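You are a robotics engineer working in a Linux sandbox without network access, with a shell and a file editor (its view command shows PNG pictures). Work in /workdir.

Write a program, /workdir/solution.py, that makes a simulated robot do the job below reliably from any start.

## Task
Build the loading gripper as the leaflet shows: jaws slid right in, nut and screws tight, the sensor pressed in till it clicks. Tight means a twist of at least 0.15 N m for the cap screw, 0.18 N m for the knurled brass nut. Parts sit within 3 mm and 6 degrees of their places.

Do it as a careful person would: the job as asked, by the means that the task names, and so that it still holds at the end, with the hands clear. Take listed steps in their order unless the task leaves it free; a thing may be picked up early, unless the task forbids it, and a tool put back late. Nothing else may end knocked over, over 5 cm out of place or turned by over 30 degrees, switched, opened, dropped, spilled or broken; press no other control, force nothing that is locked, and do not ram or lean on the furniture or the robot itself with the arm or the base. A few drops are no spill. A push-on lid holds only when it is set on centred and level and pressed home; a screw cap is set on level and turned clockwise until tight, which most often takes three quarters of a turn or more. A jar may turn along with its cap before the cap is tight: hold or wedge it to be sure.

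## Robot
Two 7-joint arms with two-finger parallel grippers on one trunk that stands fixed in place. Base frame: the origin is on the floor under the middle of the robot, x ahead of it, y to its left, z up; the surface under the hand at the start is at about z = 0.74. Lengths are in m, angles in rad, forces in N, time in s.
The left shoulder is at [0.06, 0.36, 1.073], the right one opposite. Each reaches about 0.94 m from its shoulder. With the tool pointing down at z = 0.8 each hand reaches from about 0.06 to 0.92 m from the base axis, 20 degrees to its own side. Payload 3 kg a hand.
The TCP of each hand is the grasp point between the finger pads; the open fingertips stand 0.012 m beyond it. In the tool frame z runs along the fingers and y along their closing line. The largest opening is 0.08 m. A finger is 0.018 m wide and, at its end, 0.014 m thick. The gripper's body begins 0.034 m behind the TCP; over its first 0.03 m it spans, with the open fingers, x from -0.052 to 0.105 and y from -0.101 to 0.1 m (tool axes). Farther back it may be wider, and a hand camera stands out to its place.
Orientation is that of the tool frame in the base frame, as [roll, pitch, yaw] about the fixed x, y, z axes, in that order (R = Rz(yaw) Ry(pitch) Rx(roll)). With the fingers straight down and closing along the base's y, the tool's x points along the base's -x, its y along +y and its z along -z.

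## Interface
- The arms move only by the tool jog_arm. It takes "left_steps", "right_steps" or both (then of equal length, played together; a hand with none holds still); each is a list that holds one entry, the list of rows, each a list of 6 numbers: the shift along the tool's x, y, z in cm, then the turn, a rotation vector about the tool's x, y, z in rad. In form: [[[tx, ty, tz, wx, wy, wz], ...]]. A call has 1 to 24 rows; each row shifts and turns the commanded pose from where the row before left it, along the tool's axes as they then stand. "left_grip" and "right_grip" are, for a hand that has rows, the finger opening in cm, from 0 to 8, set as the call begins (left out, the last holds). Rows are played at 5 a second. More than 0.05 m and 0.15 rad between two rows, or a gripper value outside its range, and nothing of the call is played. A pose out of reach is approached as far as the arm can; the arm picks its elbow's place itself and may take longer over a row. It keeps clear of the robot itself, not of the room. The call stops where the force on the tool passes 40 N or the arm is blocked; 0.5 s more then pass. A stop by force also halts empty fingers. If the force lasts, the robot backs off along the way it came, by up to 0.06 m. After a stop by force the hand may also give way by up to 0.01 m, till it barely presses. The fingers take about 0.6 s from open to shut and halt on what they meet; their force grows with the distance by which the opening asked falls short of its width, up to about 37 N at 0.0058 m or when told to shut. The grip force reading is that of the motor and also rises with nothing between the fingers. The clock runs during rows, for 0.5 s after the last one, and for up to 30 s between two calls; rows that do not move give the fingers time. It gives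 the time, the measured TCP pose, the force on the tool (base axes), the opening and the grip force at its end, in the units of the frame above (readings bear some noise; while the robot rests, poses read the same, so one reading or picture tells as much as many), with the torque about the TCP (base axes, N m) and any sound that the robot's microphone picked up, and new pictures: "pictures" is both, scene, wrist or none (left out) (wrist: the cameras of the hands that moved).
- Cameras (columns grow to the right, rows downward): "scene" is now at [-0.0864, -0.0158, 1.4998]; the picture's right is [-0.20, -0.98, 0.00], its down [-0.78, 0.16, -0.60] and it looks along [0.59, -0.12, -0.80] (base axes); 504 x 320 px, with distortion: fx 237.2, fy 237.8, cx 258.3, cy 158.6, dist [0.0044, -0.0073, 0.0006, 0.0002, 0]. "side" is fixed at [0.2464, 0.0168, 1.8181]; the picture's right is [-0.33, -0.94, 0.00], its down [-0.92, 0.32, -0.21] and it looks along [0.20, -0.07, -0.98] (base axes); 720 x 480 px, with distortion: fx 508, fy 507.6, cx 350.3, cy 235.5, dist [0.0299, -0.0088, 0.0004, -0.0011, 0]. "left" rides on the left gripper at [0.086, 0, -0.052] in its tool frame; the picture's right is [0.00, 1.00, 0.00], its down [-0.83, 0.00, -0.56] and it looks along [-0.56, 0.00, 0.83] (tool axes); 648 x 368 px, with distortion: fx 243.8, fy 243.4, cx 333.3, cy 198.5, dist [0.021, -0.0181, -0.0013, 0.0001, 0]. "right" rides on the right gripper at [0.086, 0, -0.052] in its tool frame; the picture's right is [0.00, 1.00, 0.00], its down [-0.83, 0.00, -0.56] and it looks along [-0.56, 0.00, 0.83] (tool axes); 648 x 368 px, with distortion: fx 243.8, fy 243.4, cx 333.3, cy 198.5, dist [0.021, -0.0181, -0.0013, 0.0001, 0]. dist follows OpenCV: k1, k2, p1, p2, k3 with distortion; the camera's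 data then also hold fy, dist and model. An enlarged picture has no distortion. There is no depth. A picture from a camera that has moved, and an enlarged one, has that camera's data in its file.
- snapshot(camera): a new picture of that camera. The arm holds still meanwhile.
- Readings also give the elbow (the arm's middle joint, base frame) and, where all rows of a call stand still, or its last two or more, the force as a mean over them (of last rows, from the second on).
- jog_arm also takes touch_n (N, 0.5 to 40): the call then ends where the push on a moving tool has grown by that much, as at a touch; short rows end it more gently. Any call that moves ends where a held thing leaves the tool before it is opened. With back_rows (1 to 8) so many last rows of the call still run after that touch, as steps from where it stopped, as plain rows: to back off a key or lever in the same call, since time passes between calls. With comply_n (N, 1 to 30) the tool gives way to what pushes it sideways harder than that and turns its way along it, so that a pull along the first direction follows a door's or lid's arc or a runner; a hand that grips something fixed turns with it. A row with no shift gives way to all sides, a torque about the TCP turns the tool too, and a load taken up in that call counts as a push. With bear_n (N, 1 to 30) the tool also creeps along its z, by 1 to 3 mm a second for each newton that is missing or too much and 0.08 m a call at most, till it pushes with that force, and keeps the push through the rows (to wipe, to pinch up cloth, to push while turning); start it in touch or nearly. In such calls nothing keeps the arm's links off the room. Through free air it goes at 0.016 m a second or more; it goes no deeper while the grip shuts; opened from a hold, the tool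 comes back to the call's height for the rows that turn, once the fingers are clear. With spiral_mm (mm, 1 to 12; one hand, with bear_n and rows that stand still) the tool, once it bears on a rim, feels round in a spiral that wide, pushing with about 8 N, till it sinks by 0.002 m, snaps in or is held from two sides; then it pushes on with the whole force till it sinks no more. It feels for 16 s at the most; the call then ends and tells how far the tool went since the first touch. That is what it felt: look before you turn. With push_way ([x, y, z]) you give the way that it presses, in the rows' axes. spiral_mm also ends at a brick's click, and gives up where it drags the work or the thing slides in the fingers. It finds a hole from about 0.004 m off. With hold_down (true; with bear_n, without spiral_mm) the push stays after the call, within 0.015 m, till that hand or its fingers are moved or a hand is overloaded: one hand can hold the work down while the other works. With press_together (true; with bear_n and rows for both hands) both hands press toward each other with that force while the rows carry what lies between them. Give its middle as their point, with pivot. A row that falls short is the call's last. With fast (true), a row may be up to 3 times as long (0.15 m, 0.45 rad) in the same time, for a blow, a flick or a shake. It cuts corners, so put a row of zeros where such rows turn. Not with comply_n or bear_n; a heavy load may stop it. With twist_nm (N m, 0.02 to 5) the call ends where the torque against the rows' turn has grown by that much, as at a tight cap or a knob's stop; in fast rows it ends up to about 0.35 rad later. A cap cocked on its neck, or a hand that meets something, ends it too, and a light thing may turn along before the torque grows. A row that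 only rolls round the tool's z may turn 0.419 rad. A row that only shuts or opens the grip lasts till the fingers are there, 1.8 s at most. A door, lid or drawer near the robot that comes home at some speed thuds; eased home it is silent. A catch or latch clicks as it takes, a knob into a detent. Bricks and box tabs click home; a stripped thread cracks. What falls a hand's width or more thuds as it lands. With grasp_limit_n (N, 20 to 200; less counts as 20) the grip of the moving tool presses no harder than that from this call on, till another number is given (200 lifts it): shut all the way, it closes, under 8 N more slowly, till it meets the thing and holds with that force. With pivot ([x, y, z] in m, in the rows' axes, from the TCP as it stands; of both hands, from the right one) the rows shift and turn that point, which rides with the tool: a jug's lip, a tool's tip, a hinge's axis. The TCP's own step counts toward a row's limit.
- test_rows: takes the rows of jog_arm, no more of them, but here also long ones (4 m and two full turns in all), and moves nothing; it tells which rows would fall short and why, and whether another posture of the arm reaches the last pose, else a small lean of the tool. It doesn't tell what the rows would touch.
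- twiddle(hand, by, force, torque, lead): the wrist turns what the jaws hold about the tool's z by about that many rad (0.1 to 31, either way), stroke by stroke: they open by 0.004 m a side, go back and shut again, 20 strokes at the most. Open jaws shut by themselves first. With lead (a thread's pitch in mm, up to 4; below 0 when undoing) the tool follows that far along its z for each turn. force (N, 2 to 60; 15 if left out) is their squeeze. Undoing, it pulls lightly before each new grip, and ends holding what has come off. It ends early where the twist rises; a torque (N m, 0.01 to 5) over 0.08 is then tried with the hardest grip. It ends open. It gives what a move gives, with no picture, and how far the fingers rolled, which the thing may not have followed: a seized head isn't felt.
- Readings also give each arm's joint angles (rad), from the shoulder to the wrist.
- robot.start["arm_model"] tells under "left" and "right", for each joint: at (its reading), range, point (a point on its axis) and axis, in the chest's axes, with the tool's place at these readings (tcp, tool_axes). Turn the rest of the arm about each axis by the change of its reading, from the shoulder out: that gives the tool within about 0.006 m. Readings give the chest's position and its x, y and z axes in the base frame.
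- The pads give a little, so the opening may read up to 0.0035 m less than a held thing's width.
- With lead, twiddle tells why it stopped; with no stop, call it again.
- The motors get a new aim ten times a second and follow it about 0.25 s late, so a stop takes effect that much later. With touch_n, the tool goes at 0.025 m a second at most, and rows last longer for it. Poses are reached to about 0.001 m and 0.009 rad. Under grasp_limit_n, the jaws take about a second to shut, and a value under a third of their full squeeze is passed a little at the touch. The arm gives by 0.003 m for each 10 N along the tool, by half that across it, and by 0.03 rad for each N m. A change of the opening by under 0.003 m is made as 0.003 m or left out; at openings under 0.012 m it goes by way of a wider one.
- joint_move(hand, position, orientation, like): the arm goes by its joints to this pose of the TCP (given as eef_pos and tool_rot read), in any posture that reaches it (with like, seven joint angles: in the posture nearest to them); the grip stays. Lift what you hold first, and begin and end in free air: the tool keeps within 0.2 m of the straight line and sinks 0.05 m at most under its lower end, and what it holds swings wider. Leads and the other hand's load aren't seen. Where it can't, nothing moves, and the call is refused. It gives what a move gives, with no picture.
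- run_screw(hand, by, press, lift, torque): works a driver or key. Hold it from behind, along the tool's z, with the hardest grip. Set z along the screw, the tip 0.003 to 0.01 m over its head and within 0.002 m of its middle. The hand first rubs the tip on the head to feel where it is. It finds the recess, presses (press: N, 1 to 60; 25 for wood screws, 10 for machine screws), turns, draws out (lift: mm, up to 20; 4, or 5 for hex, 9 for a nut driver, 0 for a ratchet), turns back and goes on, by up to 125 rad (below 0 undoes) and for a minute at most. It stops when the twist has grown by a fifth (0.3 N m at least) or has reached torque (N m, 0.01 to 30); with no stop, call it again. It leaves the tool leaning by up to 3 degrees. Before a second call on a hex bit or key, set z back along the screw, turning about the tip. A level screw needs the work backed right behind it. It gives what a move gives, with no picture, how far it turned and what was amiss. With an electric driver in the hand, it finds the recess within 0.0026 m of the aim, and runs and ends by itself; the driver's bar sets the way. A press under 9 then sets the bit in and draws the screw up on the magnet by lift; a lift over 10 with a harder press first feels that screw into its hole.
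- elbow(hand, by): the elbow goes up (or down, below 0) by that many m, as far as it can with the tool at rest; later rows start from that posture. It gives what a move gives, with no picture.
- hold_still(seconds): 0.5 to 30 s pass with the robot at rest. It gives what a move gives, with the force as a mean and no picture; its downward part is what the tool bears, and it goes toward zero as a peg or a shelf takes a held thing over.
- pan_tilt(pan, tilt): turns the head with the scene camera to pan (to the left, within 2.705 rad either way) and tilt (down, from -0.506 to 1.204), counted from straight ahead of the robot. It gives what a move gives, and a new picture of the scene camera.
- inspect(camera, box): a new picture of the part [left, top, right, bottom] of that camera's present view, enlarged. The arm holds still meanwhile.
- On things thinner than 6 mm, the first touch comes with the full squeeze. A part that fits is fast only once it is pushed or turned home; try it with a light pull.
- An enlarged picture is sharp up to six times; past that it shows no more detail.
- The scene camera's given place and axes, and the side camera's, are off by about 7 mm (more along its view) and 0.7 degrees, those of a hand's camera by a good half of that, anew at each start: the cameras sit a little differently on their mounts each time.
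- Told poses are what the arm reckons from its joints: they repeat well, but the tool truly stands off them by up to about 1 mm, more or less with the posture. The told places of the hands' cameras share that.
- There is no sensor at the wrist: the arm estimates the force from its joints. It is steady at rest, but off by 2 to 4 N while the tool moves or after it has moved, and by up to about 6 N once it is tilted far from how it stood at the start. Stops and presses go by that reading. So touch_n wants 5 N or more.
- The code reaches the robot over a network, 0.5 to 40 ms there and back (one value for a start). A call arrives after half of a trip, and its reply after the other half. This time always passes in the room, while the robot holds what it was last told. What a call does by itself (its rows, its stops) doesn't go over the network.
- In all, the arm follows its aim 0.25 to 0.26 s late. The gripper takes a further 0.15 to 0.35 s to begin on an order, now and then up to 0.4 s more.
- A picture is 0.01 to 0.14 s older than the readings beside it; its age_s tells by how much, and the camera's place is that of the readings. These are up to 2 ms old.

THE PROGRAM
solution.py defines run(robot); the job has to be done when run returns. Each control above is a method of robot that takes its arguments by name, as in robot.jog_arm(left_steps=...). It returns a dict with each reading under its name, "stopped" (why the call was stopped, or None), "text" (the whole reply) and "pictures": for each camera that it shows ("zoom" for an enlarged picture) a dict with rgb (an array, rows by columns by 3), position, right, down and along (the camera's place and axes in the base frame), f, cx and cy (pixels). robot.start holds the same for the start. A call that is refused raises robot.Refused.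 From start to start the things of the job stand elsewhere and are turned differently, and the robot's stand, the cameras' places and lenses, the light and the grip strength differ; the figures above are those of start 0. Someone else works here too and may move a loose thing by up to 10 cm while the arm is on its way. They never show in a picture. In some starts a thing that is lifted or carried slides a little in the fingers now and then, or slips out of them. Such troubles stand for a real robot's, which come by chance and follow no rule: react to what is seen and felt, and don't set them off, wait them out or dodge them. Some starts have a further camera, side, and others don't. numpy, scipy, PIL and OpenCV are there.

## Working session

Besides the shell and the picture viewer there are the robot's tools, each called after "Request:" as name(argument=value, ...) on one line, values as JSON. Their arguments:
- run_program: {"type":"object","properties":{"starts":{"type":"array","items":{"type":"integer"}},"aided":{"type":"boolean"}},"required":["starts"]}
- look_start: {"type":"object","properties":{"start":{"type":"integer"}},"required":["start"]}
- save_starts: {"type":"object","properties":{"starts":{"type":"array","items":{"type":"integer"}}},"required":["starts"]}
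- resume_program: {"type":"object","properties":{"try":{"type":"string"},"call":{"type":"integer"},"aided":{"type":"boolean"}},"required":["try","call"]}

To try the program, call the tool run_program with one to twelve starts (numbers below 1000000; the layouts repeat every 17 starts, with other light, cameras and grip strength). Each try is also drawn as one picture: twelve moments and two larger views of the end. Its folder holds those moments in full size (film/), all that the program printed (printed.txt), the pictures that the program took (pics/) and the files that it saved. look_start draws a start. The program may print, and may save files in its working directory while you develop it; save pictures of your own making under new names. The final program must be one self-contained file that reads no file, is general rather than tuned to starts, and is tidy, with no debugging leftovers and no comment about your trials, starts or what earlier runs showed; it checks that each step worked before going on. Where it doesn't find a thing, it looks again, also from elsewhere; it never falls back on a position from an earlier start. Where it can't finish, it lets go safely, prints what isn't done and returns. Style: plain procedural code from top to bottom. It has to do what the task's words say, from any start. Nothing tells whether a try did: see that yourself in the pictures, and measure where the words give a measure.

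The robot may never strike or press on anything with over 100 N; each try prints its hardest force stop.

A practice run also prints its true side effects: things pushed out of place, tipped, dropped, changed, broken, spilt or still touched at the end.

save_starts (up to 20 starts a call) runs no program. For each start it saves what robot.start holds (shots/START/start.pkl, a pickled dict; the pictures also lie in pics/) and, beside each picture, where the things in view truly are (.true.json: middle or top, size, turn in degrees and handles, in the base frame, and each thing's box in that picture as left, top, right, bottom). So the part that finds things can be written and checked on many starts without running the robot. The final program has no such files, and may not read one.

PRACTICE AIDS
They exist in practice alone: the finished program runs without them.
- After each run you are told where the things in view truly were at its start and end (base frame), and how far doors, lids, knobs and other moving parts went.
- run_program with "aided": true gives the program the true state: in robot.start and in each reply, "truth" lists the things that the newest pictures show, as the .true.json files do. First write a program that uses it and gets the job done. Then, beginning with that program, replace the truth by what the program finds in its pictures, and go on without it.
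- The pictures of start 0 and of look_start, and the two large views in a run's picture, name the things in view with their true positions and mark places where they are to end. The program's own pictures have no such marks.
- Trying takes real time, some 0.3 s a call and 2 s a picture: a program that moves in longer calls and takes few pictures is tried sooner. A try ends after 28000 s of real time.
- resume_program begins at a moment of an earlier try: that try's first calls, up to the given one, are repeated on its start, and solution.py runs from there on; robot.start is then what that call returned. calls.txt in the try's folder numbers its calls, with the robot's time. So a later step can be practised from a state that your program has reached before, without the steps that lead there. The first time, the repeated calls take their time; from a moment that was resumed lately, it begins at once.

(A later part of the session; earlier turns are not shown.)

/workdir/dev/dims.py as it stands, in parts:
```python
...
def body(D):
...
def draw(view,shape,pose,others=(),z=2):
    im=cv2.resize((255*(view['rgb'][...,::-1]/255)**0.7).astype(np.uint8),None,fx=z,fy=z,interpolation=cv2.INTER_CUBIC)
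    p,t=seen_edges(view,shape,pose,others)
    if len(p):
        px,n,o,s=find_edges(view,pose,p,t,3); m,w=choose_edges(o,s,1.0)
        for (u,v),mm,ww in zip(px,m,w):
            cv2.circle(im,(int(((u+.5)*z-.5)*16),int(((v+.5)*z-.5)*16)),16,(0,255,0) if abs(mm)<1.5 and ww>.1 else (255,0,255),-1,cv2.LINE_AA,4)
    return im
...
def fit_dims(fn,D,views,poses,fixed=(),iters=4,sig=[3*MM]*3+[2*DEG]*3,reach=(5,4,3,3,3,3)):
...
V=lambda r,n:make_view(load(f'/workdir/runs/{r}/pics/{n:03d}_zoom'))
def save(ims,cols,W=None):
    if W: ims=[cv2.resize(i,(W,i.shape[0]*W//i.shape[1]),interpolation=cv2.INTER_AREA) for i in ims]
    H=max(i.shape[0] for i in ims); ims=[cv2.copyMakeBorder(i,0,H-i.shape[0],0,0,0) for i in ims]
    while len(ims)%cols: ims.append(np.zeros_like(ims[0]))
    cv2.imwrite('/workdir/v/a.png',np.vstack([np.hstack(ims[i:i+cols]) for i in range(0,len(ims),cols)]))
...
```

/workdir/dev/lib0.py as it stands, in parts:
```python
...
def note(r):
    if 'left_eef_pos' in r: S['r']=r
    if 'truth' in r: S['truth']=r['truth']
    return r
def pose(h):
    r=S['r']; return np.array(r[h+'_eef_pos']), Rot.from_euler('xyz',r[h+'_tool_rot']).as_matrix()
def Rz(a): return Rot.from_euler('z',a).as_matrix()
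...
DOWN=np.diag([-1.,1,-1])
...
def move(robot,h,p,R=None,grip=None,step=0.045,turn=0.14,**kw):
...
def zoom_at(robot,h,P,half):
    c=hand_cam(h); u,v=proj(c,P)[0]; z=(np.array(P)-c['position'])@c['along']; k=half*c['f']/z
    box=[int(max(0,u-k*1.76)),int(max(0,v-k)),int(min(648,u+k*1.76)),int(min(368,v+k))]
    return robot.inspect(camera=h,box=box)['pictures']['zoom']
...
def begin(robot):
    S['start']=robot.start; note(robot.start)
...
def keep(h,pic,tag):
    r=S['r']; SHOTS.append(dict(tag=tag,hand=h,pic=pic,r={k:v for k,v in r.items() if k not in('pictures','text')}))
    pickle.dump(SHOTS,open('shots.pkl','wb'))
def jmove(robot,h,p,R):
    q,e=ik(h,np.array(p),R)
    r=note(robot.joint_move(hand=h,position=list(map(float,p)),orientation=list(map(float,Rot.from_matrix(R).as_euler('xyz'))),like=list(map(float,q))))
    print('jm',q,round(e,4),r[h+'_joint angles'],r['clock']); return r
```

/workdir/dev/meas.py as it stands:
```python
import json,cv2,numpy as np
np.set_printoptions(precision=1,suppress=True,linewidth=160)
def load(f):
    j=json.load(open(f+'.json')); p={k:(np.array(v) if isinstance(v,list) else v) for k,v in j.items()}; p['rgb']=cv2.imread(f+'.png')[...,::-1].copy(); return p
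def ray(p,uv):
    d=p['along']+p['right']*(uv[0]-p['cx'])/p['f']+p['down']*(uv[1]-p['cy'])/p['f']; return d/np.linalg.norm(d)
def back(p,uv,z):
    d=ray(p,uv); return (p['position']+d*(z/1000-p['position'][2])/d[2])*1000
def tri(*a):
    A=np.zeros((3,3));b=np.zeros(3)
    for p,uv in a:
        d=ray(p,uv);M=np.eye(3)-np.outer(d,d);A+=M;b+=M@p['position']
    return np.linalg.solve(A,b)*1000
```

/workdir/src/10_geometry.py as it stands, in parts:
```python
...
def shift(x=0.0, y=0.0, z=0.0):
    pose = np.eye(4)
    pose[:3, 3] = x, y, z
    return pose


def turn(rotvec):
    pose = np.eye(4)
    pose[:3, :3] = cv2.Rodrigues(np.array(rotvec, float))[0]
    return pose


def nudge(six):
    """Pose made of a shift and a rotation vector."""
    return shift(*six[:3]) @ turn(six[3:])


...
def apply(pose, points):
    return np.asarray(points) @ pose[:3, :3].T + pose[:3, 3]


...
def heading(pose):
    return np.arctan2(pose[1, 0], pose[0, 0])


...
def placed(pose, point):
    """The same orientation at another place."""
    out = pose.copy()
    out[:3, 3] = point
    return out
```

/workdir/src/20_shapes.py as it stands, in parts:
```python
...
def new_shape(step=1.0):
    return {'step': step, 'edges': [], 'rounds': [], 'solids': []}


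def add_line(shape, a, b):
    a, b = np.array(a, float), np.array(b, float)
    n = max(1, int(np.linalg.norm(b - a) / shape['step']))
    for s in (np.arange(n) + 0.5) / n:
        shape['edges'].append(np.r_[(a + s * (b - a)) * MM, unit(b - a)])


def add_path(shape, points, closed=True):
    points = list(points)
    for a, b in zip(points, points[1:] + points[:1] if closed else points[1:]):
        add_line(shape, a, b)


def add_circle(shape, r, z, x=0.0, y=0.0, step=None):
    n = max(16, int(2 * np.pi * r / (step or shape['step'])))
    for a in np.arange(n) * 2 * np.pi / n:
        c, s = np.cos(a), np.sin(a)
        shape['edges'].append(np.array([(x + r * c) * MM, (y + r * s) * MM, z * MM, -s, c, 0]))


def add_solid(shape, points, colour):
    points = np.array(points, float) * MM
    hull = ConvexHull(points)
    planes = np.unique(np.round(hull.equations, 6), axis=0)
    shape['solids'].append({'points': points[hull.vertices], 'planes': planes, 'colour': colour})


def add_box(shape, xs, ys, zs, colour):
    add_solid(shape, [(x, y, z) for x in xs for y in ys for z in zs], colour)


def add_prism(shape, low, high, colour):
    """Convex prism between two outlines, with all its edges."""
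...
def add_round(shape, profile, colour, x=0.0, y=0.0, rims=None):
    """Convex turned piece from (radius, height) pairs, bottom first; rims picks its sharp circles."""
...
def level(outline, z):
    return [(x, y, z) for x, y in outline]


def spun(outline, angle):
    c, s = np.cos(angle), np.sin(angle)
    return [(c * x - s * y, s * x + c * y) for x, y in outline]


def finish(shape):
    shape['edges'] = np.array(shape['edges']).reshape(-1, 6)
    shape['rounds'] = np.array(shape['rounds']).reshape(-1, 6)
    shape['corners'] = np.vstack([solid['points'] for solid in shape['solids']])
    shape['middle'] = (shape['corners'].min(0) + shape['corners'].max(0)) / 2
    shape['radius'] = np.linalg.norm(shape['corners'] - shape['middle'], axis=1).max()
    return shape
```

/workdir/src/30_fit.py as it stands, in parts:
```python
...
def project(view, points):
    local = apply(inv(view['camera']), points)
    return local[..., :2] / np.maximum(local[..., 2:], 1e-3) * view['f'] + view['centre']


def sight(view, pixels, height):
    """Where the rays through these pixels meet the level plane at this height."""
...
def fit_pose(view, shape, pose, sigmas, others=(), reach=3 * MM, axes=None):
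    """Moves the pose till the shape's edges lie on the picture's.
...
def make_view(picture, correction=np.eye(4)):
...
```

```bash
cd /workdir/dev; cat > dims2.py <<'E'
from dims import *
def jaw(D):
    s=new_shape()
    for w,n,c,z0,z1 in((D['wf'],D['nf'],D['cf'],0,D['hf']),(D['w'],D['n'],D['c'],D['hf'],D['h'])):
        o=[(26,w),(-26+n,w),(-26,w-c),(-26,c-w),(-26+n,-w),(26,-w)]
        add_prism(s,level(o,z0),level(o,z1),'steel')
    add_circle(s,D['rh'],D['h'],D['xh'])
    add_round(s,[(D['rp'],D['h']),(D['rp'],D['hp']-D['cp']),(D['rp']-D['cr'],D['hp'])],'steel',D['xp'])
    return finish(s)
def finger(D):
    s=new_shape(); w=11
    o=[(D['x1'],0),(D['x1'],D['h']),(D['xu'],D['h']),(D['xu'],D['hk']),(D['xt'],D['H']),(D['x0'],D['H']),(D['x0'],0)]
    add_path(s,[(x,w,z) for x,z in o]);add_path(s,[(x,-w,z) for x,z in o])
    for x,z in o: add_line(s,(x,w,z),(x,-w,z))
    add_box(s,(D['x0'],D['x1']),(-w,w),(0,D['h']),'red')
    add_solid(s,[(x,y,z) for x,z in o[2:]+[(D['xu'],0)] for y in(-w,w)],'red')
    p=[(D['x0'],D['wp']),(D['xp'],D['wp']),(D['xp'],-D['wp']),(D['x0'],-D['wp'])]
    add_prism(s,level(p,D['p0']),level(p,D['p1']),'steel')
    add_circle(s,D['r0'],D['h']);add_circle(s,D['r1'],D['h'],D['xh'])
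    return finish(s)
def ring(D):
    s=new_shape();R,H,c=D['R'],D['H'],D['c']
    add_round(s,[(R-c,0),(R,c),(R,H-c),(R-c,H)],'bronze',rims=[1,2,3])
    add_circle(s,D['r']+D['ci'],H);add_circle(s,D['r'],H-D['ci'])
    s['solids']=[];add_round(t:=new_shape(),[(R-c,0),(R,c),(R,H-c-.4)],'x');s['solids']=t['solids']
    return finish(s)
def screw(D):
    s=new_shape()
    add_round(s,[(D['r']-D['c'],0),(D['r'],D['cz']),(D['r'],D['L'])],'black',rims=[0])
    add_round(s,[(6.5,D['L']),(6.5,D['H'])],'black')
    return finish(s)
def sensor(D):
    s=new_shape()
    add_round(s,[(D['r']-D['c'],0),(D['r'],D['cz']),(D['r'],D['L'])],'steel',rims=[0,1])
    add_round(s,[(D['rc'],D['L']),(D['rc'],D['L2'])],'steel')
    add_round(s,[(D['rg'],D['L2']),(D['rg'],46-D['gz']),(D['rg']-D['gc'],46)],'green',rims=[0,2])
    return finish(s)
def star(D):
    s=new_shape()
    add_round(s,[(D['R'],0),(D['R'],D['H'])],'steel');add_circle(s,D['r'],D['H'])
    for k in range(3):
        o=spun([(8,D['w0']),(D['L']-D['n'],D['w1']),(D['L'],D['w2']),(D['L'],-D['w2']),(D['L']-D['n'],-D['w1']),(8,-D['w0'])],k*120*DEG)
        add_prism(s,level(o,D['z0']),level(o,D['z1']),'steel')
    return finish(s)
def rack(D):
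    s=new_shape(2)
    o=[(85,20),(-85,20),(-85,-20),(85,-20)];add_prism(s,level(o,0),level(o,28),'wood')
    for i in range(3): add_circle(s,D['r'],28,D['x%d'%i])
    add_circle(s,D['R'],28,D['x3'])
    return finish(s)
def nut(D):
    s=new_shape();add_round(s,[(D['R'],0),(D['R'],11),(D['R2'],12)],'brass',rims=[0,2]);add_circle(s,D['r'],12);return finish(s)
def holder(D):
    s=new_shape();add_round(s,[(D['R'],20),(D['R'],53),(D['R2'],54)],'dark',rims=[1]);add_circle(s,D['r'],54);return finish(s)
def key(D):
    s=new_shape()
    o=[(25,25),(-25,25),(-25,-25),(25,-25)];add_prism(s,level(o,0),level(o,40),'steel')
    add_round(s,[(D['r'],40),(D['r'],D['z0'])],'black',rims=[]);add_circle(s,D['rh'],40)
    o=[(36,9),(-36,9),(-36,-9),(36,-9)];add_prism(s,level(o,D['z0']),level(o,111),'orange')
    return finish(s)
def at(x,y,yaw,z=.74): return shift(x,y,z)@turn([0,0,yaw*DEG])
def lying(c,yaw,tilt,L): return shift(*c)@turn([0,0,yaw*DEG])@turn([0,tilt*DEG,0])@shift(0,0,-L/2)
ims=[]
def go(fn,D,vs,P,fixed=(),sig=[4*MM]*3+[3*DEG]*3,show=None):
    P=[fit_pose(v,fn(D),p,sig,reach=5*MM)[0] for v,p in zip(vs,P if isinstance(P,list) else [P]*len(vs))]
    print(fn.__name__,end=': '); D,P=fit_dims(fn,D,vs,P,fixed,iters=5,sig=sig,reach=(8,6,4,3,3))
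    for i,(v,p) in enumerate(zip(vs,P)):
        if show is None or i in show:
            im=draw(v,fn(D),p); u=int(np.clip(project(v,apply(p,fn(D)['middle']))[0]*2,400,896)); ims.append(im[:736,u-400:u+400])
    print('   ',[ (apply(p,fn(D)['middle'])*1000).round(1).tolist() for p in P],[round(np.degrees(np.arccos(p[2,2])),1) for p in P])
if __name__=='__main__':
    A=lambda *n:[V('005_start0',k) for k in n];B=lambda *n:[V('007_start0',k) for k in n]
    go(jaw,dict(wf=13,nf=4.5,cf=2,hf=6,w=9,n=4.5,c=2,h=26,rh=4,xh=6.5,rp=3,hp=34,cp=1.5,cr=1.2,xp=19.5),A(46,50,53),at(.513,.162,-36),show=[0,2])
    go(finger,dict(x1=19.6,h=9,xu=-16.4,hk=39.5,xt=-20.8,H=49,x0=-25.6,xp=-27,wp=9,p0=35,p1=49,r0=4.7,r1=3.6,xh=13),A(57,60,64),at(.441,.242,-120)@shift(.0055,.001),show=[0,1])
    go(ring,dict(R=16,H=24,c=1.2,r=7.6,ci=1.2),B(29),at(.522,-.184,0),fixed=('R','H'))
    go(ring,dict(R=13,H=14,c=1.2,r=7.6,ci=1.2),A(67),at(.384,.171,0),fixed=('R','H'))
    go(screw,dict(r=3.9,c=1.2,cz=1.5,L=17,H=25),B(4,32,36),[lying((.562,-.339,.745),-27,79,.025),lying((.588,-.203,.745),-5,79,.025),lying((.414,-.303,.745),165,79,.025)],sig=[4*MM]*3+[15*DEG]*3)
    go(sensor,dict(r=6,c=1.2,cz=1.5,L=22,rc=9.5,L2=26,rg=8,gz=2,gc=2),B(11,15),lying((.565,-.5,.749),-58,94,.046),sig=[4*MM]*3+[8*DEG]*3,fixed=('rc',),show=[0])
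    go(star,dict(R=11,H=13,r=7.5,w0=4.8,w1=4,w2=2,L=44,n=2.5,z0=3,z1=8),B(22,25),at(.420,-.188,178),fixed=('H',))
    go(rack,dict(r=4.4,R=6.6,x0=-65,x1=-25,x2=15,x3=62),B(8)+A(28),at(.51,-.34,-90),show=[])
    go(nut,dict(R=13.3,R2=12.5,r=4.5),B(18),at(.442,-.463,0),fixed=('R',))
    go(holder,dict(R=11,R2=10,r=7),A(4,8,11,18),at(.5086,.0148,0),show=[],fixed=('R2',))
    go(key,dict(r=3.4,z0=93,rh=4),A(22),at(.652,-.345,-83),sig=[4*MM]*3+[1*DEG]*3)
    save(ims,5,320)
E
time python3 dims2.py
```

```text
jaw: wf=12.71(0.01) nf=3.97(0.15) cf=1.46(0.05) hf=6.07(0.04) w=9.07(0.01) n=4.06(0.06) c=2.06(0.03) h=26.87(0.04) rh=3.96(0.02) xh=6.05(0.03) rp=3.01(0.02) hp=33.90(0.06) cp=1.36(0.06) cr=1.32(0.03) xp=19.05(0.03) rms 0.52 share [0.96 0.96 0.96]
    [[511.7, 161.8, 754.4], [513.8, 161.4, 754.6], [515.4, 164.5, 754.2]] [np.float64(1.4), np.float64(0.2), np.float64(0.4)]
finger: x1=19.98(0.04) h=9.44(0.05) xu=-16.83(0.04) hk=39.40(0.18) xt=-20.80(0.06) H=49.68(0.08) x0=-25.82(0.05) xp=-27.27(0.06) wp=9.09(0.09) p0=34.11(0.20) p1=49.05(0.08) r0=4.44(0.02) r1=3.29(0.02) xh=12.98(0.05) rms 0.54 share [0.92 0.96 0.94]
    [[440.6, 240.3, 758.4], [442.9, 239.0, 761.7], [443.9, 243.6, 760.8]] [np.float64(0.8), np.float64(0.5), np.float64(0.4)]
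ring: c=1.20(0.02) r=7.35(0.02) ci=1.21(0.02) rms 0.43 share [0.95]
    [[521.0, -186.4, 746.9]] [np.float64(0.4)]
ring: c=1.20(0.02) r=7.31(0.02) ci=1.22(0.02) rms 0.5 share [0.89]
    [[384.1, 169.4, 742.8]] [np.float64(0.3)]
screw: r=3.95(0.02) c=1.30(0.11) cz=1.17(0.29) L=17.27(0.07) H=25.16(0.08) rms 0.69 share [0.5  0.89 0.99]
    [[559.8, -338.3, 740.5], [587.8, -205.8, 738.9], [415.1, -305.6, 739.9]] [np.float64(80.2), np.float64(79.4), np.float64(77.9)]
sensor: r=6.01(0.02) c=1.60(0.04) cz=1.44(0.05) L=21.14(0.05) L2=25.17(0.05) rg=7.91(0.02) gz=2.42(0.17) gc=2.91(0.17) rms 0.66 share [0.82 0.93]
    [[562.1, -502.0, 746.7], [563.4, -501.5, 744.3]] [np.float64(89.4), np.float64(96.3)]
star: R=10.87(0.04) r=7.43(0.04) w0=4.57(0.04) w1=4.50(0.03) w2=3.12(0.51) L=44.50(0.34) n=3.52(0.36) z0=4.42(0.14) z1=7.72(0.12) rms 1.01 share [0.39 0.4 ]
    [[404.8, -183.9, 744.7], [406.4, -184.1, 750.4]] [np.float64(3.9), np.float64(3.7)]
rack: r=4.26(0.03) R=6.48(0.04) x0=-65.05(0.08) x1=-25.09(0.10) x2=14.93(0.10) x3=62.00(0.08) rms 0.27 share [1. 1.]
    [[507.2, -342.2, 750.4], [511.0, -342.7, 750.5]] [np.float64(0.8), np.float64(0.1)]
nut: R2=12.49(0.03) r=4.85(0.03) rms 0.59 share [0.92]
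    [[440.8, -464.7, 742.2]] [np.float64(0.8)]
holder: R=10.84(0.03) r=7.50(0.04) rms 0.52 share [0.96 0.93 0.97 0.85]
    [[505.7, 16.8, 775.8], [507.3, 14.8, 778.8], [509.1, 14.5, 778.2], [510.7, 21.7, 775.1]] [np.float64(0.6), np.float64(0.4), np.float64(0.7), np.float64(1.8)]
key: r=3.11(0.03) z0=92.88(0.05) rh=4.00(0.11) rms 0.8 share [0.81]
    [[658.0, -347.7, 787.9]] [np.float64(3.3)]
real	0m6.416s
user	0m6.932s
sys	0m0.164s
```

View /workdir/v/a.png

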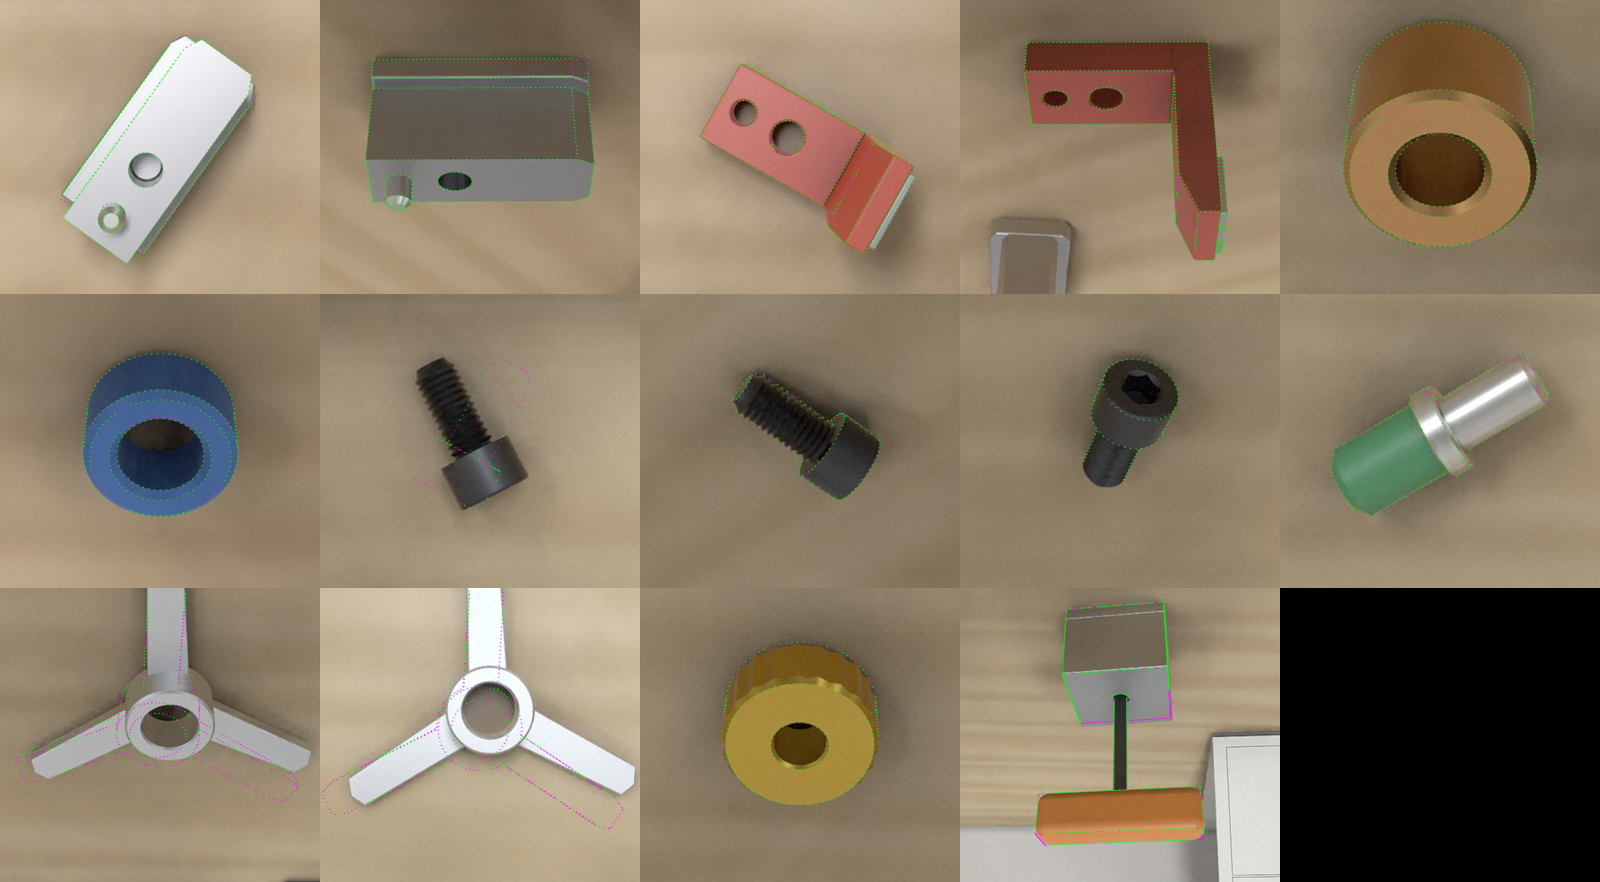

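```bash
cd /workdir; cat > dev/e1.py <<'E'
def run(robot):
    begin(robot); h='right'
    jmove(robot,'left',[0.45,0.5,1.08],DOWN)
    jmove(robot,h,[0.45,-0.1,0.9],DOWN)
    def J(rows,tag,**kw):
        p0,R0=pose(h); r=note(robot.jog_arm(right_steps=[rows],**kw)); p,R=pose(h)
        print(tag,'d',(R0.T@(p-p0)*1000).round(1),(Rot.from_matrix(R0.T@R).as_rotvec()*1000).round(0),'z',p[2],'F',r[h+'_force'],'T',r[h+'_torque'],r['clock'],r['stopped']); return r
    for i in range(3): J([[0]*6],'zero')
    for i in range(6): J([[0.02,0,0,0,0,0]],'x+.2')
    for i in range(6): J([[0,-0.02,0,0,0,0]],'y-.2')
    for i in range(3): J([[-0.05,0.05,0,0,0,0]],'x-.5y+.5')
    J([[0,0,0.5,0,0,0]]*4,'z20');J([[0]*6],'zero');J([[0,0,-0.5,0,0,0]]*4,'z-20');J([[0]*6],'zero')
    J([[0,0,0.2,0,0,0]]*10,'z20');J([[0]*6],'zero');J([[0,0,-4,0,0,0]]*2,'z-80');J([[0]*6],'zero');J([[0,0,4,0,0,0]]*2,'z80');J([[0]*6],'zero');J([[0]*6],'zero')
    move(robot,h,[0.42,-0.08,0.77],DOWN,grip=0)
    r=J([[0,0,0.2,0,0,0]]*15,'touch',touch_n=6); print(r['text'].split('right_elbow')[1])
    J([[0]*6]*3,'zero');J([[0,0,-0.1,0,0,0]],'z-1');J([[0,0,-0.1,0,0,0]],'z-1');J([[0,0,-0.1,0,0,0]],'z-1')
    move(robot,h,[0.42,-0.08,0.86],DOWN)
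    move(robot,h,[0.505,-0.0705,0.86],Rz(np.pi/2)@DOWN)
    z=zoom_at(robot,h,[0.52,-0.07,0.81],0.04); keep(h,z,'x')
    move(robot,h,[0.505,-0.0705,0.83])
    r=J([[0,0,0.2,0,0,0]]*8,'touch',touch_n=6)
    r=J([[0.2,0,0,0,0,0]]*6,'side',touch_n=20)
    J([[0]*6]*3,'zero')
    z=zoom_at(robot,h,[0.52,-0.07,0.81],0.04); keep(h,z,'x')
    J([[-0.2,0,0,0,0,0]]*1,'back')
    J([[0,0,-3,0,0,0]]*3,'up')
E
cat dev/lib0.py dev/e1.py > solution.py; cat >> dev/dims2.py <<'E'
E
cd dev; python3 - <<'E'
from dims2 import *
B=lambda *n:[V('007_start0',k) for k in n]
vs=B(22,25)
P=[placed(at(0,0,179),sight(v,uv,.753)-[0,0,.013]) for v,uv in zip(vs,[(359,173),(361,152)])]
go(star,dict(R=10.5,H=13,r=7.3,w0=4.6,w1=3.8,w2=2,L=42,n=2.5,z0=3,z1=8),vs,P,fixed=('H',))
save(ims,2,600)
E
```

```text
star: R=10.57(0.04) r=7.15(0.03) w0=4.91(0.02) w1=3.93(0.02) w2=2.05(0.11) L=41.53(0.15) n=1.62(0.13) z0=1.30(0.09) z1=5.44(0.07) rms 0.64 share [0.89 0.99]
    [[389.9, -182.5, 760.6], [401.7, -182.3, 759.1]] [np.float64(2.4), np.float64(0.7)]
```

Request:
run_program(starts=[0])

```text
start 0: the program ran to its end; ended at 46 s after 47 calls; force stops 1, the hardest at 40 N; side effects: none; picture: runs/009_start0/film.png
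truly, at the start (base frame, m): base jaw middle [0.61, 0.056, 0.757], turned 103.0 degrees; gripper finger middle [0.346, 0.01, 0.765], turned -73.0 degrees; base jaw middle [0.527, 0.054, 0.757], turned 45.0 degrees; gripper finger middle [0.441, 0.242, 0.765], turned -120.0 degrees; base jaw middle [0.513, 0.163, 0.757], turned -36.0 degrees; gripper finger middle [0.522, 0.292, 0.765], turned -138.0 degrees; bronze ring middle [0.522, -0.184, 0.752], turned 47.0 degrees; blue buffer middle [0.384, 0.171, 0.747], turned -87.0 degrees; pusher star middle [0.42, -0.188, 0.747], turned -148.0 degrees; cap screw middle [0.588, -0.203, 0.745], turned 140.0 degrees; cap screw middle [0.414, -0.303, 0.745], turned 37.0 degrees; cap screw middle [0.562, -0.339, 0.745], turned 153.0 degrees; knurled brass nut middle [0.442, -0.463, 0.746], turned 117.0 degrees; green sensor middle [0.565, -0.5, 0.749], turned 10.0 degrees; cross-handled hex key middle [0.652, -0.345, 0.798], turned -83.0 degrees; screw rack middle [0.51, -0.34, 0.754], turned -90.0 degrees
truly, at the end (base frame, m): base jaw middle [0.61, 0.056, 0.757], turned 103.0 degrees; gripper finger middle [0.346, 0.01, 0.765], turned -73.0 degrees; base jaw middle [0.527, 0.054, 0.757], turned 45.0 degrees; gripper finger middle [0.441, 0.242, 0.765], turned -120.0 degrees; base jaw middle [0.513, 0.163, 0.757], turned -36.0 degrees; gripper finger middle [0.522, 0.292, 0.765], turned -138.0 degrees; bronze ring middle [0.522, -0.184, 0.752], turned 47.0 degrees; blue buffer middle [0.384, 0.171, 0.747], turned -87.0 degrees; pusher star middle [0.42, -0.188, 0.747], turned -148.0 degrees; cap screw middle [0.588, -0.203, 0.745], turned 140.0 degrees; cap screw middle [0.414, -0.303, 0.745], turned 37.0 degrees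; cap screw middle [0.562, -0.339, 0.745], turned 153.0 degrees; knurled brass nut middle [0.442, -0.463, 0.746], turned 117.0 degrees; green sensor middle [0.565, -0.5, 0.749], turned 10.0 degrees; screw rack middle [0.51, -0.34, 0.754], turned -90.0 degrees; cross-handled hex key middle [0.652, -0.345, 0.798], turned -83.0 degrees
.1, -0.17] 20.1 None
zero d [-0.1  0.   0. ] [0. 0. 0.] z 0.8997 F [0.4, 1.1, -0.5] T [-0.17, 0.1, -0.18] 20.8 None
z20 d [ 0.   0.4 19.5] [0. 0. 0.] z 0.8802 F [0.2, -0.4, 1.6] T [0.01, 0.07, 0.0] 23.3 None
zero d [ 0.1  0.  -0.1] [0. 0. 0.] z 0.8803 F [0.2, -0.4, 1.6] T [0.02, 0.07, 0.0] 24.0 None
z-80 d [  0.1  -0.1 -79.6] [0. 0. 0.] z 0.9599 F [1.3, -1.2, -0.7] T [0.07, 0.14, -0.08] 25.0 None
zero d [-0.  -0.1  0.1] [0. 0. 0.] z 0.9598 F [0.9, -1.4, -0.6] T [0.07, 0.09, -0.09] 25.7 None
z80 d [-0.2 -0.3 79. ] [0. 0. 0.] z 0.8808 F [-0.9, -0.2, -0.3] T [-0.08, 0.0, -0.12] 26.6 None
zero d [ 0.1 -0.1  1. ] [0. 0. 0.] z 0.8798 F [-0.4, 0.0, -0.4] T [-0.04, 0.02, -0.09] 27.3 None
zero d [ 0.   0.  -0.1] [0. 0. 0.] z 0.8799 F [-0.4, 0.0, -0.4] T [-0.04, 0.03, -0.08] 28.0 None
touch d [ 0.1  0.2 17.5] [0. 0. 0.] z 0.7525 F [0.5, 0.6, 0.2] T [-0.17, 0.05, -0.04] 32.2 stopped in row 11 (right hand): the force on the tool passed its limit at 40 N (the readings are from after the stop); the commanded pose is now the measured one
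: [0.2399, -0.2441, 1.32]
right joints allow a turn about the tool's z of: [2.269, -5.061]
chest position: [0.0, 0.0001, 1.073]
chest axes: [[1.0, 0.0, 0.0], [0.0, 1.0, 0.0], [0.0, 0.0, 1.0]]
head pan, tilt: [-0.201, 0.923]
stops so far: 1, the hardest at 40 N
stopped in row 11 (right hand): the force on the tool passed its limit at 40 N (the readings are from after the stop); the commanded pose is now the measured one
zero d [0.1 0.  0.3] [0. 0. 0.] z 0.7522 F [-0.1, 0.3, 0.4] T [-0.14, -0.07, -0.04] 33.4 None
z-1 d [ 0.1 -0.  -1. ] [-0. -2.  0.] z 0.7532 F [-0.2, 0.3, 0.0] T [-0.01, -0.06, -0.09] 34.1 None
z-1 d [-0.   0.1 -1.1] [0. 0. 0.] z 0.7543 F [-0.3, 0.5, -0.2] T [-0.1, -0.05, -0.09] 34.8 None
z-1 d [-0.  -0.1 -0.9] [0. 0. 0.] z 0.7552 F [-0.1, 0.6, -0.2] T [-0.1, -0.02, -0.11] 35.5 None
touch d [ 0.3 -0.2  5.3] [ 7. -2.  1.] z 0.8247 F [-0.5, 0.6, 0.9] T [-0.12, -0.04, -0.07] 41.7 stopped in row 5 (right hand): the force on the tool changed by as much as was asked; the commanded pose now lies on the row's line, as far along as the tool got
side d [12.8 -0.1  0.2] [0. 0. 0.] z 0.8245 F [-1.4, 0.7, -0.6] T [-0.12, -0.14, -0.01] 43.5 None
zero d [-0.2  0.  -0. ] [-2. -0. -0.] z 0.8245 F [-1.5, 0.8, -0.6] T [-0.13, -0.14, -0.01] 44.6 None
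back d [-2.   0.  -0.1] [0. 0. 0.] z 0.8246 F [-0.9, 0.0, -0.3] T [-0.1, -0.07, -0.05] 45.3 None
up d [ -0.    0.2 -90. ] [-0. -2. -0.] z 0.9146 F [0.2, -1.3, 0.3] T [0.11, 0.07, -0.03] 46.4 None
```

View /workdir/v/a.png

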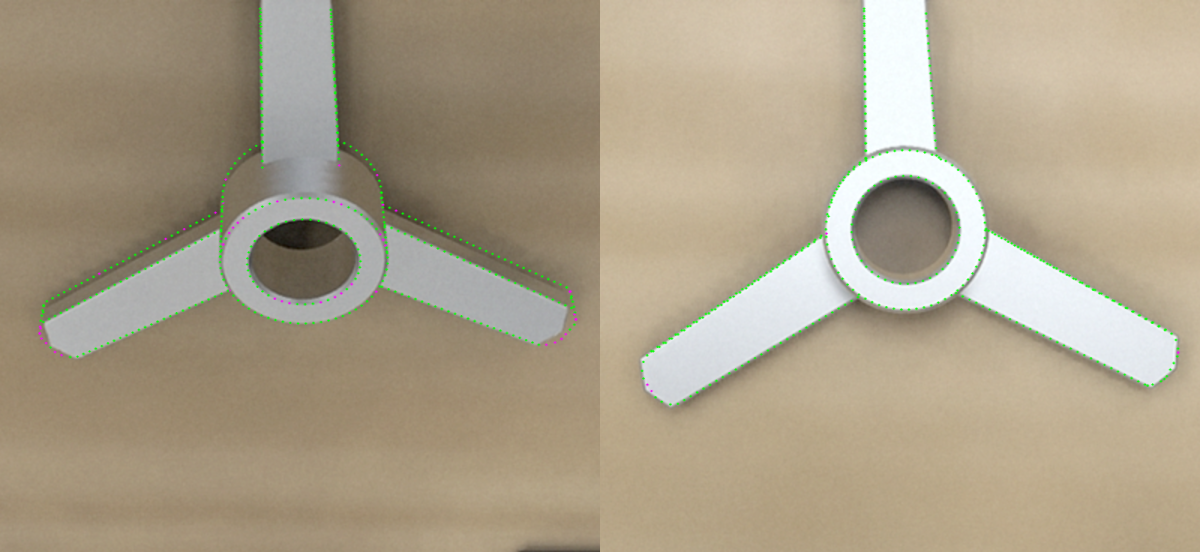

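```bash
cd /workdir; sed -n 3,26p runs/009_start0/printed.txt | cut -c1-110; cat > dev/e1.py <<'E'
def run(robot):
    begin(robot); h='right'
    jmove(robot,'left',[0.45,0.5,1.08],DOWN)
    jmove(robot,h,[0.42,-0.1,0.9],DOWN)
    def J(rows,tag,**kw):
        p0,R0=pose(h); r=note(robot.jog_arm(right_steps=[rows],**kw)); p,R=pose(h)
        print(tag,'d',(R0.T@(p-p0)*1000).round(1),(Rot.from_matrix(R0.T@R).as_rotvec()*1000).round(0),'z',p[2],'F',r[h+'_force'],'T',r[h+'_torque'],r['clock'],(r['stopped'] or '')[:90]); return r
    move(robot,h,[0.42,-0.08,0.756],DOWN,grip=0)
    r=J([[0,0,0.06,0,0,0]]*15,'touch',touch_n=6)
    J([[0]*6]*3,'zero');J([[0,0,-0.4,0,0,0]],'z-4')
    r=J([[0]*6]*10,'bear',bear_n=6);J([[0]*6]*3,'zero');J([[0,0,-0.4,0,0,0]],'z-4')
    r=J([[0,0,0.1,0,0,0]]*7,'plain');J([[0]*6]*3,'zero')
    move(robot,h,[0.42,-0.08,0.86],DOWN)
    move(robot,h,[0.505,-0.0705,0.86],DOWN,grip=0.06)
    move(robot,h,[0.486,-0.0705,0.85],DOWN,grip=0.0)
    move(robot,h,[0.49,-0.0705,0.815],DOWN)
    z=zoom_at(robot,h,[0.52,-0.07,0.81],0.04); keep(h,z,'x')
    move(robot,h,[0.49,-0.0705,0.85],DOWN)
    move(robot,h,[0.49,-0.055,0.85],DOWN,grip=0.0)
    move(robot,h,[0.478,-0.03,0.85],DOWN,grip=0.0)
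    move(robot,h,[0.478,-0.03,0.799],DOWN,grip=0.0)
    r=J([[-0.07,0,0,0,0,0]]*20,'side',touch_n=8)
    r=J([[0,-0.3,0,0,0,0]]*5,'rub',bear_n=10,push_way=[-0.85,-0.5,0])
    J([[0.5,0,0,0,0,0]]*2,'back')
    J([[0,0,-3,0,0,0]]*3,'up')
    z=zoom_at(robot,h,[0.55,-0.07,0.81],0.06); keep(h,z,'x')
E
cat dev/lib0.py dev/e1.py > solution.py
```

```text
zero d [-0.3 -0.2 -0.3] [-2. -2.  0.] z 0.9 F [-0.4, -0.8, 0.0] T [-0.02, -0.11, -0.01] 4.7 None
zero d [-0.1  0.   0. ] [0. 0. 0.] z 0.9 F [-0.4, -0.8, 0.0] T [-0.01, -0.11, 0.0] 5.4 None
zero d [ 0.1 -0.  -0. ] [0. 0. 0.] z 0.9 F [-0.4, -0.8, 0.0] T [-0.02, -0.11, 0.0] 6.1 None
x+.2 d [-0.1  0.   0. ] [0. 0. 0.] z 0.9 F [-0.4, -0.8, 0.0] T [-0.02, -0.11, 0.0] 6.8 None
x+.2 d [ 0.1 -0.  -0. ] [0. 0. 0.] z 0.9 F [-0.4, -0.8, 0.0] T [-0.01, -0.11, 0.0] 7.5 None
x+.2 d [0.9 0.2 0.3] [0. 0. 0.] z 0.8997 F [-0.3, -0.9, -0.5] T [0.01, -0.02, -0.12] 8.2 None
x+.2 d [-0.1  0.   0. ] [0. 0. 0.] z 0.8997 F [-0.3, -0.9, -0.5] T [0.01, -0.03, -0.13] 8.9 None
x+.2 d [-0.  -0.1 -0. ] [0. 0. 0.] z 0.8997 F [-0.4, -0.9, -0.5] T [0.02, -0.03, -0.12] 9.7 None
x+.2 d [0. 0. 0.] [0. 0. 0.] z 0.8997 F [-0.3, -0.9, -0.5] T [0.01, -0.01, -0.12] 10.4 None
y-.2 d [0. 0. 0.] [0. 0. 0.] z 0.8997 F [-0.3, -0.9, -0.4] T [0.01, -0.02, -0.13] 11.1 None
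y-.2 d [ 0.2 -0.8 -0.1] [0. 0. 0.] z 0.8998 F [-0.3, -0.8, -0.5] T [0.0, -0.04, -0.18] 11.8 None
y-.2 d [0.  0.1 0. ] [0. 0. 0.] z 0.8998 F [-0.2, -0.8, -0.6] T [0.0, -0.03, -0.18] 12.5 None
y-.2 d [0. 0. 0.] [0. 0. 0.] z 0.8998 F [-0.2, -0.8, -0.5] T [-0.01, -0.03, -0.18] 13.2 None
y-.2 d [0. 0. 0.] [0. 0. 0.] z 0.8998 F [-0.2, -0.8, -0.6] T [-0.01, -0.03, -0.17] 13.9 None
y-.2 d [0. 0. 0.] [0. 0. 0.] z 0.8998 F [-0.2, -0.8, -0.6] T [-0.01, -0.04, -0.18] 14.6 None
x-.5y+.5 d [0. 0. 0.] [0. 0. 0.] z 0.8998 F [-0.3, -0.7, -0.6] T [0.0, -0.04, -0.17] 15.3 None
x-.5y+.5 d [-0.9  0.3  0.1] [0. 0. 0.] z 0.8997 F [-0.7, -0.4, -0.9] T [-0.06, -0.03, -0.07] 16.1 None
x-.5y+.5 d [-0.5  0.4 -0.2] [0. 0. 0.] z 0.8999 F [-0.5, -0.3, -0.9] T [0.05, -0.01, -0.02] 16.8 None
z20 d [-0.2  0.8 20.2] [0. 0. 0.] z 0.8797 F [-0.1, 1.0, -0.6] T [-0.09, 0.04, -0.13] 18.1 None
zero d [-0.1  0.  -0.1] [0. 0. 0.] z 0.8798 F [0.0, 1.0, -0.6] T [-0.1, 0.06, -0.13] 18.8 None
z-20 d [  0.3  -0.5 -19.9] [0. 0. 0.] z 0.8997 F [0.4, 1.0, -0.5] T [-0.16, 0.1, -0.17] 20.1 None
zero d [-0.1  0.   0. ] [0. 0. 0.] z 0.8997 F [0.4, 1.1, -0.5] T [-0.17, 0.1, -0.18] 20.8 None
z20 d [ 0.   0.4 19.5] [0. 0. 0.] z 0.8802 F [0.2, -0.4, 1.6] T [0.01, 0.07, 0.0] 23.3 None
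zero d [ 0.1  0.  -0.1] [0. 0. 0.] z 0.8803 F [0.2, -0.4, 1.6] T [0.02, 0.07, 0.0] 24.0 None
```

Request:
run_program(starts=[0])

```text
start 0: the program ran to its end; ended at 30 s after 25 calls; force stops 1, the hardest at 50 N; side effects: none; picture: runs/010_start0/film.png
truly, at the start (base frame, m): base jaw middle [0.61, 0.056, 0.757], turned 103.0 degrees; gripper finger middle [0.346, 0.01, 0.765], turned -73.0 degrees; base jaw middle [0.527, 0.054, 0.757], turned 45.0 degrees; gripper finger middle [0.441, 0.242, 0.765], turned -120.0 degrees; base jaw middle [0.513, 0.163, 0.757], turned -36.0 degrees; gripper finger middle [0.522, 0.292, 0.765], turned -138.0 degrees; bronze ring middle [0.522, -0.184, 0.752], turned 47.0 degrees; blue buffer middle [0.384, 0.171, 0.747], turned -87.0 degrees; pusher star middle [0.42, -0.188, 0.747], turned -148.0 degrees; cap screw middle [0.588, -0.203, 0.745], turned 140.0 degrees; cap screw middle [0.414, -0.303, 0.745], turned 37.0 degrees; cap screw middle [0.562, -0.339, 0.745], turned 153.0 degrees; knurled brass nut middle [0.442, -0.463, 0.746], turned 117.0 degrees; green sensor middle [0.565, -0.5, 0.749], turned 10.0 degrees; cross-handled hex key middle [0.652, -0.345, 0.798], turned -83.0 degrees; screw rack middle [0.51, -0.34, 0.754], turned -90.0 degrees
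truly, at the end (base frame, m): base jaw middle [0.61, 0.056, 0.757], turned 103.0 degrees; gripper finger middle [0.346, 0.01, 0.765], turned -73.0 degrees; base jaw middle [0.527, 0.054, 0.757], turned 45.0 degrees; gripper finger middle [0.441, 0.242, 0.765], turned -120.0 degrees; base jaw middle [0.513, 0.163, 0.757], turned -36.0 degrees; gripper finger middle [0.522, 0.292, 0.765], turned -138.0 degrees; bronze ring middle [0.522, -0.184, 0.752], turned 47.0 degrees; blue buffer middle [0.384, 0.171, 0.747], turned -87.0 degrees; pusher star middle [0.42, -0.188, 0.747], turned -148.0 degrees; cap screw middle [0.588, -0.203, 0.745], turned 140.0 degrees; cap screw middle [0.414, -0.303, 0.745], turned 37.0 degrees; cap screw middle [0.562, -0.339, 0.745], turned 153.0 degrees; knurled brass nut middle [0.442, -0.463, 0.746], turned 117.0 degrees; green sensor middle [0.565, -0.5, 0.749], turned 10.0 degrees; screw rack middle [0.51, -0.34, 0.754], turned -90.0 degrees; cross-handled hex key middle [0.652, -0.345, 0.798], turned -83.0 degrees
jm [-0.3448 -0.4126  0.      2.4751 -0.      1.0791 -0.3449] 0.0 [-0.332, -0.414, -0.014, 2.477, 0.0, 1.077, -0.347] 2.1
jm [0.6252 0.0008 0.     2.5827 0.     0.5583 0.6254] 0.0 [0.494, 0.002, 0.131, 2.581, -0.003, 0.559, 0.628] 3.9
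touch d [-0.3  1.2  3.9] [-1. -1. -0.] z 0.7524 F [0.2, -1.9, 0.1] T [0.14, 0.12, -0.02] 7.7 stopped in row 10 (right hand): the force on the tool changed by as much as was asked; the
zero d [ 0.  -0.1 -0. ] [0. 0. 0.] z 0.7524 F [0.2, -1.9, 0.0] T [0.14, 0.12, -0.03] 8.8 
z-4 d [ 0.5 -0.7 -3.4] [0. 0. 0.] z 0.7558 F [-0.3, -1.9, -0.5] T [0.26, -0.02, -0.09] 9.5 
bear d [-0.3  0.2  3.6] [1. 0. 0.] z 0.7522 F [-2.5, -3.4, 5.0] T [0.02, 0.0, -0.01] 12.0 
zero d [0. 0. 0.] [0. 0. 0.] z 0.7522 F [-2.4, -3.2, 4.9] T [0.01, 0.0, -0.03] 13.1 
z-4 d [-0.3  0.1 -2.1] [-1. -0. -0.] z 0.7543 F [-0.6, -1.0, -0.8] T [0.0, -0.05, 0.0] 13.8 
plain d [0.1 0.1 2. ] [3. 1. 0.] z 0.7523 F [-3.4, -4.0, 12.4] T [-0.09, 0.11, -0.13] 15.8 
zero d [0. 0. 0.] [0. 0. 0.] z 0.7523 F [-3.7, -4.2, 13.2] T [-0.08, 0.09, -0.14] 16.9 
stopped stopped in row 1 (right hand): the force on the tool passed its limit at 50 N (the readings are from after the stop); the commanded pose is now the measured one
side d [-1.6 -0.1  0.1] [2. 4. 1.] z 0.7993 F [0.9, -0.5, -0.4] T [0.06, 0.15, -0.06] 26.4 stopped in row 8 (right hand): the force on the tool changed by as much as was asked; the 
rub d [  2.9 -10.9  -0.2] [-3.  4. -7.] z 0.7995 F [-7.0, 9.0, -0.6] T [0.09, 0.28, -0.09] 28.0 
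back d [ 5.9 -4.2  0.2] [-0. -2. -0.] z 0.7993 F [0.4, -0.7, 0.3] T [0.05, 0.03, 0.05] 28.9 
up d [  1.3  -0.2 -90.1] [0. 0. 0.] z 0.8894 F [0.4, -0.7, -1.5] T [0.06, -0.03, -0.02] 30.0
```

```bash
cd /workdir/dev; cat > dims3.py <<'E'
from dims2 import *
import pickle
C=nudge(np.array([2.17,0.95,-3.41,-5.52,-2.04,2.18])*1e-3)
def W(r,n): return make_view(load(f'/workdir/runs/{r}/pics/{n:03d}_zoom'),C)
vs=[W('007_start0',k) for k in(22,25)]
P=[placed(at(0,0,179),sight(v,uv,.754)-[0,0,.013]) for v,uv in zip(vs,[(359,173),(361,152)])]
D=dict(R=11.5,H=13,r=7.9,w0=5.3,w1=4.3,w2=2.2,L=45.5,n=2,z0=0.5,z1=6)
D,P=fit_dims(star,D,vs,P,fixed=(),sig=[2*MM,2*MM,.01*MM,.01*DEG,.01*DEG,3*DEG],iters=1,reach=(6,))
for v,uv in zip(vs,[(359,173),(361,152)]): print(sight(v,uv,.754)*1000)
v=vs[1];hub=sight(v,(361,152),.754)
for uv,z in [((307,152),.754),((415,152),.754),((327,152),.754),((331,152),.754),((394,152),.754),((186,241),.747),((187,255),.747),((205,271),.747),((543,225),.747),((542,242),.747),((527,257),.747),((337,100),.747),((383,100),.747)]:
    q=(sight(v,uv,z)-hub)*1000; print(uv,q[:2],np.hypot(*q[:2]).round(1))
k=1.013
DBb=dict(rb=63,z0=46.4,c=0.8,R=76,zf=54.7,rp=7,zs=105.2,rt=4,zt=117.8,w0=13.7,w1=9.6,z1=61.75,z2=68.8,rs=63.9,rs0=63.85,xi=17.3,xi0=20.5)
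SH=pickle.load(open('/workdir/runs/010_start0/shots.pkl','rb'))
v=make_view(SH[-1]['pic'],C); p,s=fit_pose(v,body(DBb),shift(.5595,-.0707,.741)@turn([0,0,np.pi]),[2*MM]*3+[.2*DEG,.2*DEG,5*DEG],reach=8*MM); print('after rub',p[:3,3]*1000,heading(p)/DEG,s)
v=W('005_start0',4); p,s=fit_pose(v,body(DBb),shift(.5595,-.0707,.741)@turn([0,0,np.pi]),[2*MM]*3+[.2*DEG,.2*DEG,5*DEG],reach=8*MM); print('before',p[:3,3]*1000,heading(p)/DEG,s)
for uv in[(223,67),(442,67),(226,280),(437,281)]: print('plate',(sight(v,uv,.749)-p[:3,3])*1000)
vs=[W('005_start0',n) for n in (4,8,11,18)]
for v in vs:
    h,s=fit_pose(v,holder(dict(R=11,R2=10,r=7.6)),at(.5095,.0168,0),[3*MM]*3+[.01*DEG]*3);print('holder',(h[:3,3]-p[:3,3])*1000,s)
import meas
a=make_view(load('/workdir/runs/003_start0/pics/003_right'),C);b=make_view(load('/workdir/runs/003_start0/pics/006_right'),C)
def pic(v): c=v['camera'];return dict(position=c[:3,3],right=c[:3,0],down=c[:3,1],along=c[:3,2],f=v['f'],cx=v['centre'][0],cy=v['centre'][1])
l1=meas.tri((pic(a),(227,195)),(pic(b),(845-648,122)));l2=meas.tri((pic(a),(453,182)),(pic(b),(1134-648,103)));print('leaflet foot',l1,l2,sight(a,(227,195),.74),sight(a,(453,182),.74))
m1=meas.tri((pic(a),(309,235)),(pic(b),(950-648,178)));print('mid',m1)
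s=make_view(load('/workdir/runs/002_start0/pics/002_zoom'));print('top',meas.tri((pic(b),(1155-648,330)),(pic(s),(45,90))))
E
python3 dims3.py
```

```text
R=11.50(0.04) H=13.29(0.15) r=7.73(0.03) w0=5.37(0.03) w1=4.24(0.02) w2=2.14(0.11) L=45.25(0.16) n=1.76(0.11) z0=0.31(0.15) z1=5.23(0.14) rms 1.24 share [0.76 0.97]
[ 412.31 -179.78  754.  ]
[ 413.65 -179.86  754.  ]
(307, 152) [ -0.03 -11.54] 11.5
(415, 152) [ 0.03 11.54] 11.5
(327, 152) [-0.02 -7.26] 7.3
(331, 152) [-0.02 -6.41] 6.4
(394, 152) [0.02 7.05] 7.0
(186, 241) [ 19.93 -38.46] 43.3
(187, 255) [ 23.02 -38.24] 44.6
(205, 271) [ 26.56 -34.28] 43.4
(543, 225) [16.61 40.28] 43.6
(542, 242) [20.35 40.04] 44.9
(527, 257) [23.65 36.73] 43.7
(337, 100) [-11.08  -5.05] 12.2
(383, 100) [-11.05   5.1 ] 12.2
after rub [559.66 -71.7  740.09] -179.97417360597797 0.7124260355029586
before [559.52 -70.54 740.49] -179.80418473537512 0.9745762711864406
plate [-68.77 -69.06   8.51]
plate [-69.53  69.6    8.51]
plate [ 68.91 -69.07   8.51]
plate [69.09 69.88  8.51]
holder [-50.51  87.15  -2.71] 0.7417582417582418
holder [-50.69  88.33  -0.51] 0.6483516483516484
holder [-50.44  87.79   1.07] 0.7209302325581395
holder [-50.97  89.22   0.05] 0.676829268292683
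leaflet foot [ 760.35 -291.39  732.19] [747.12 165.26 703.38] [ 0.76 -0.29  0.74] [0.73 0.14 0.74]
mid [ 762.14 -118.91  845.61]
top [ 871.63  142.82 1008.62]
```

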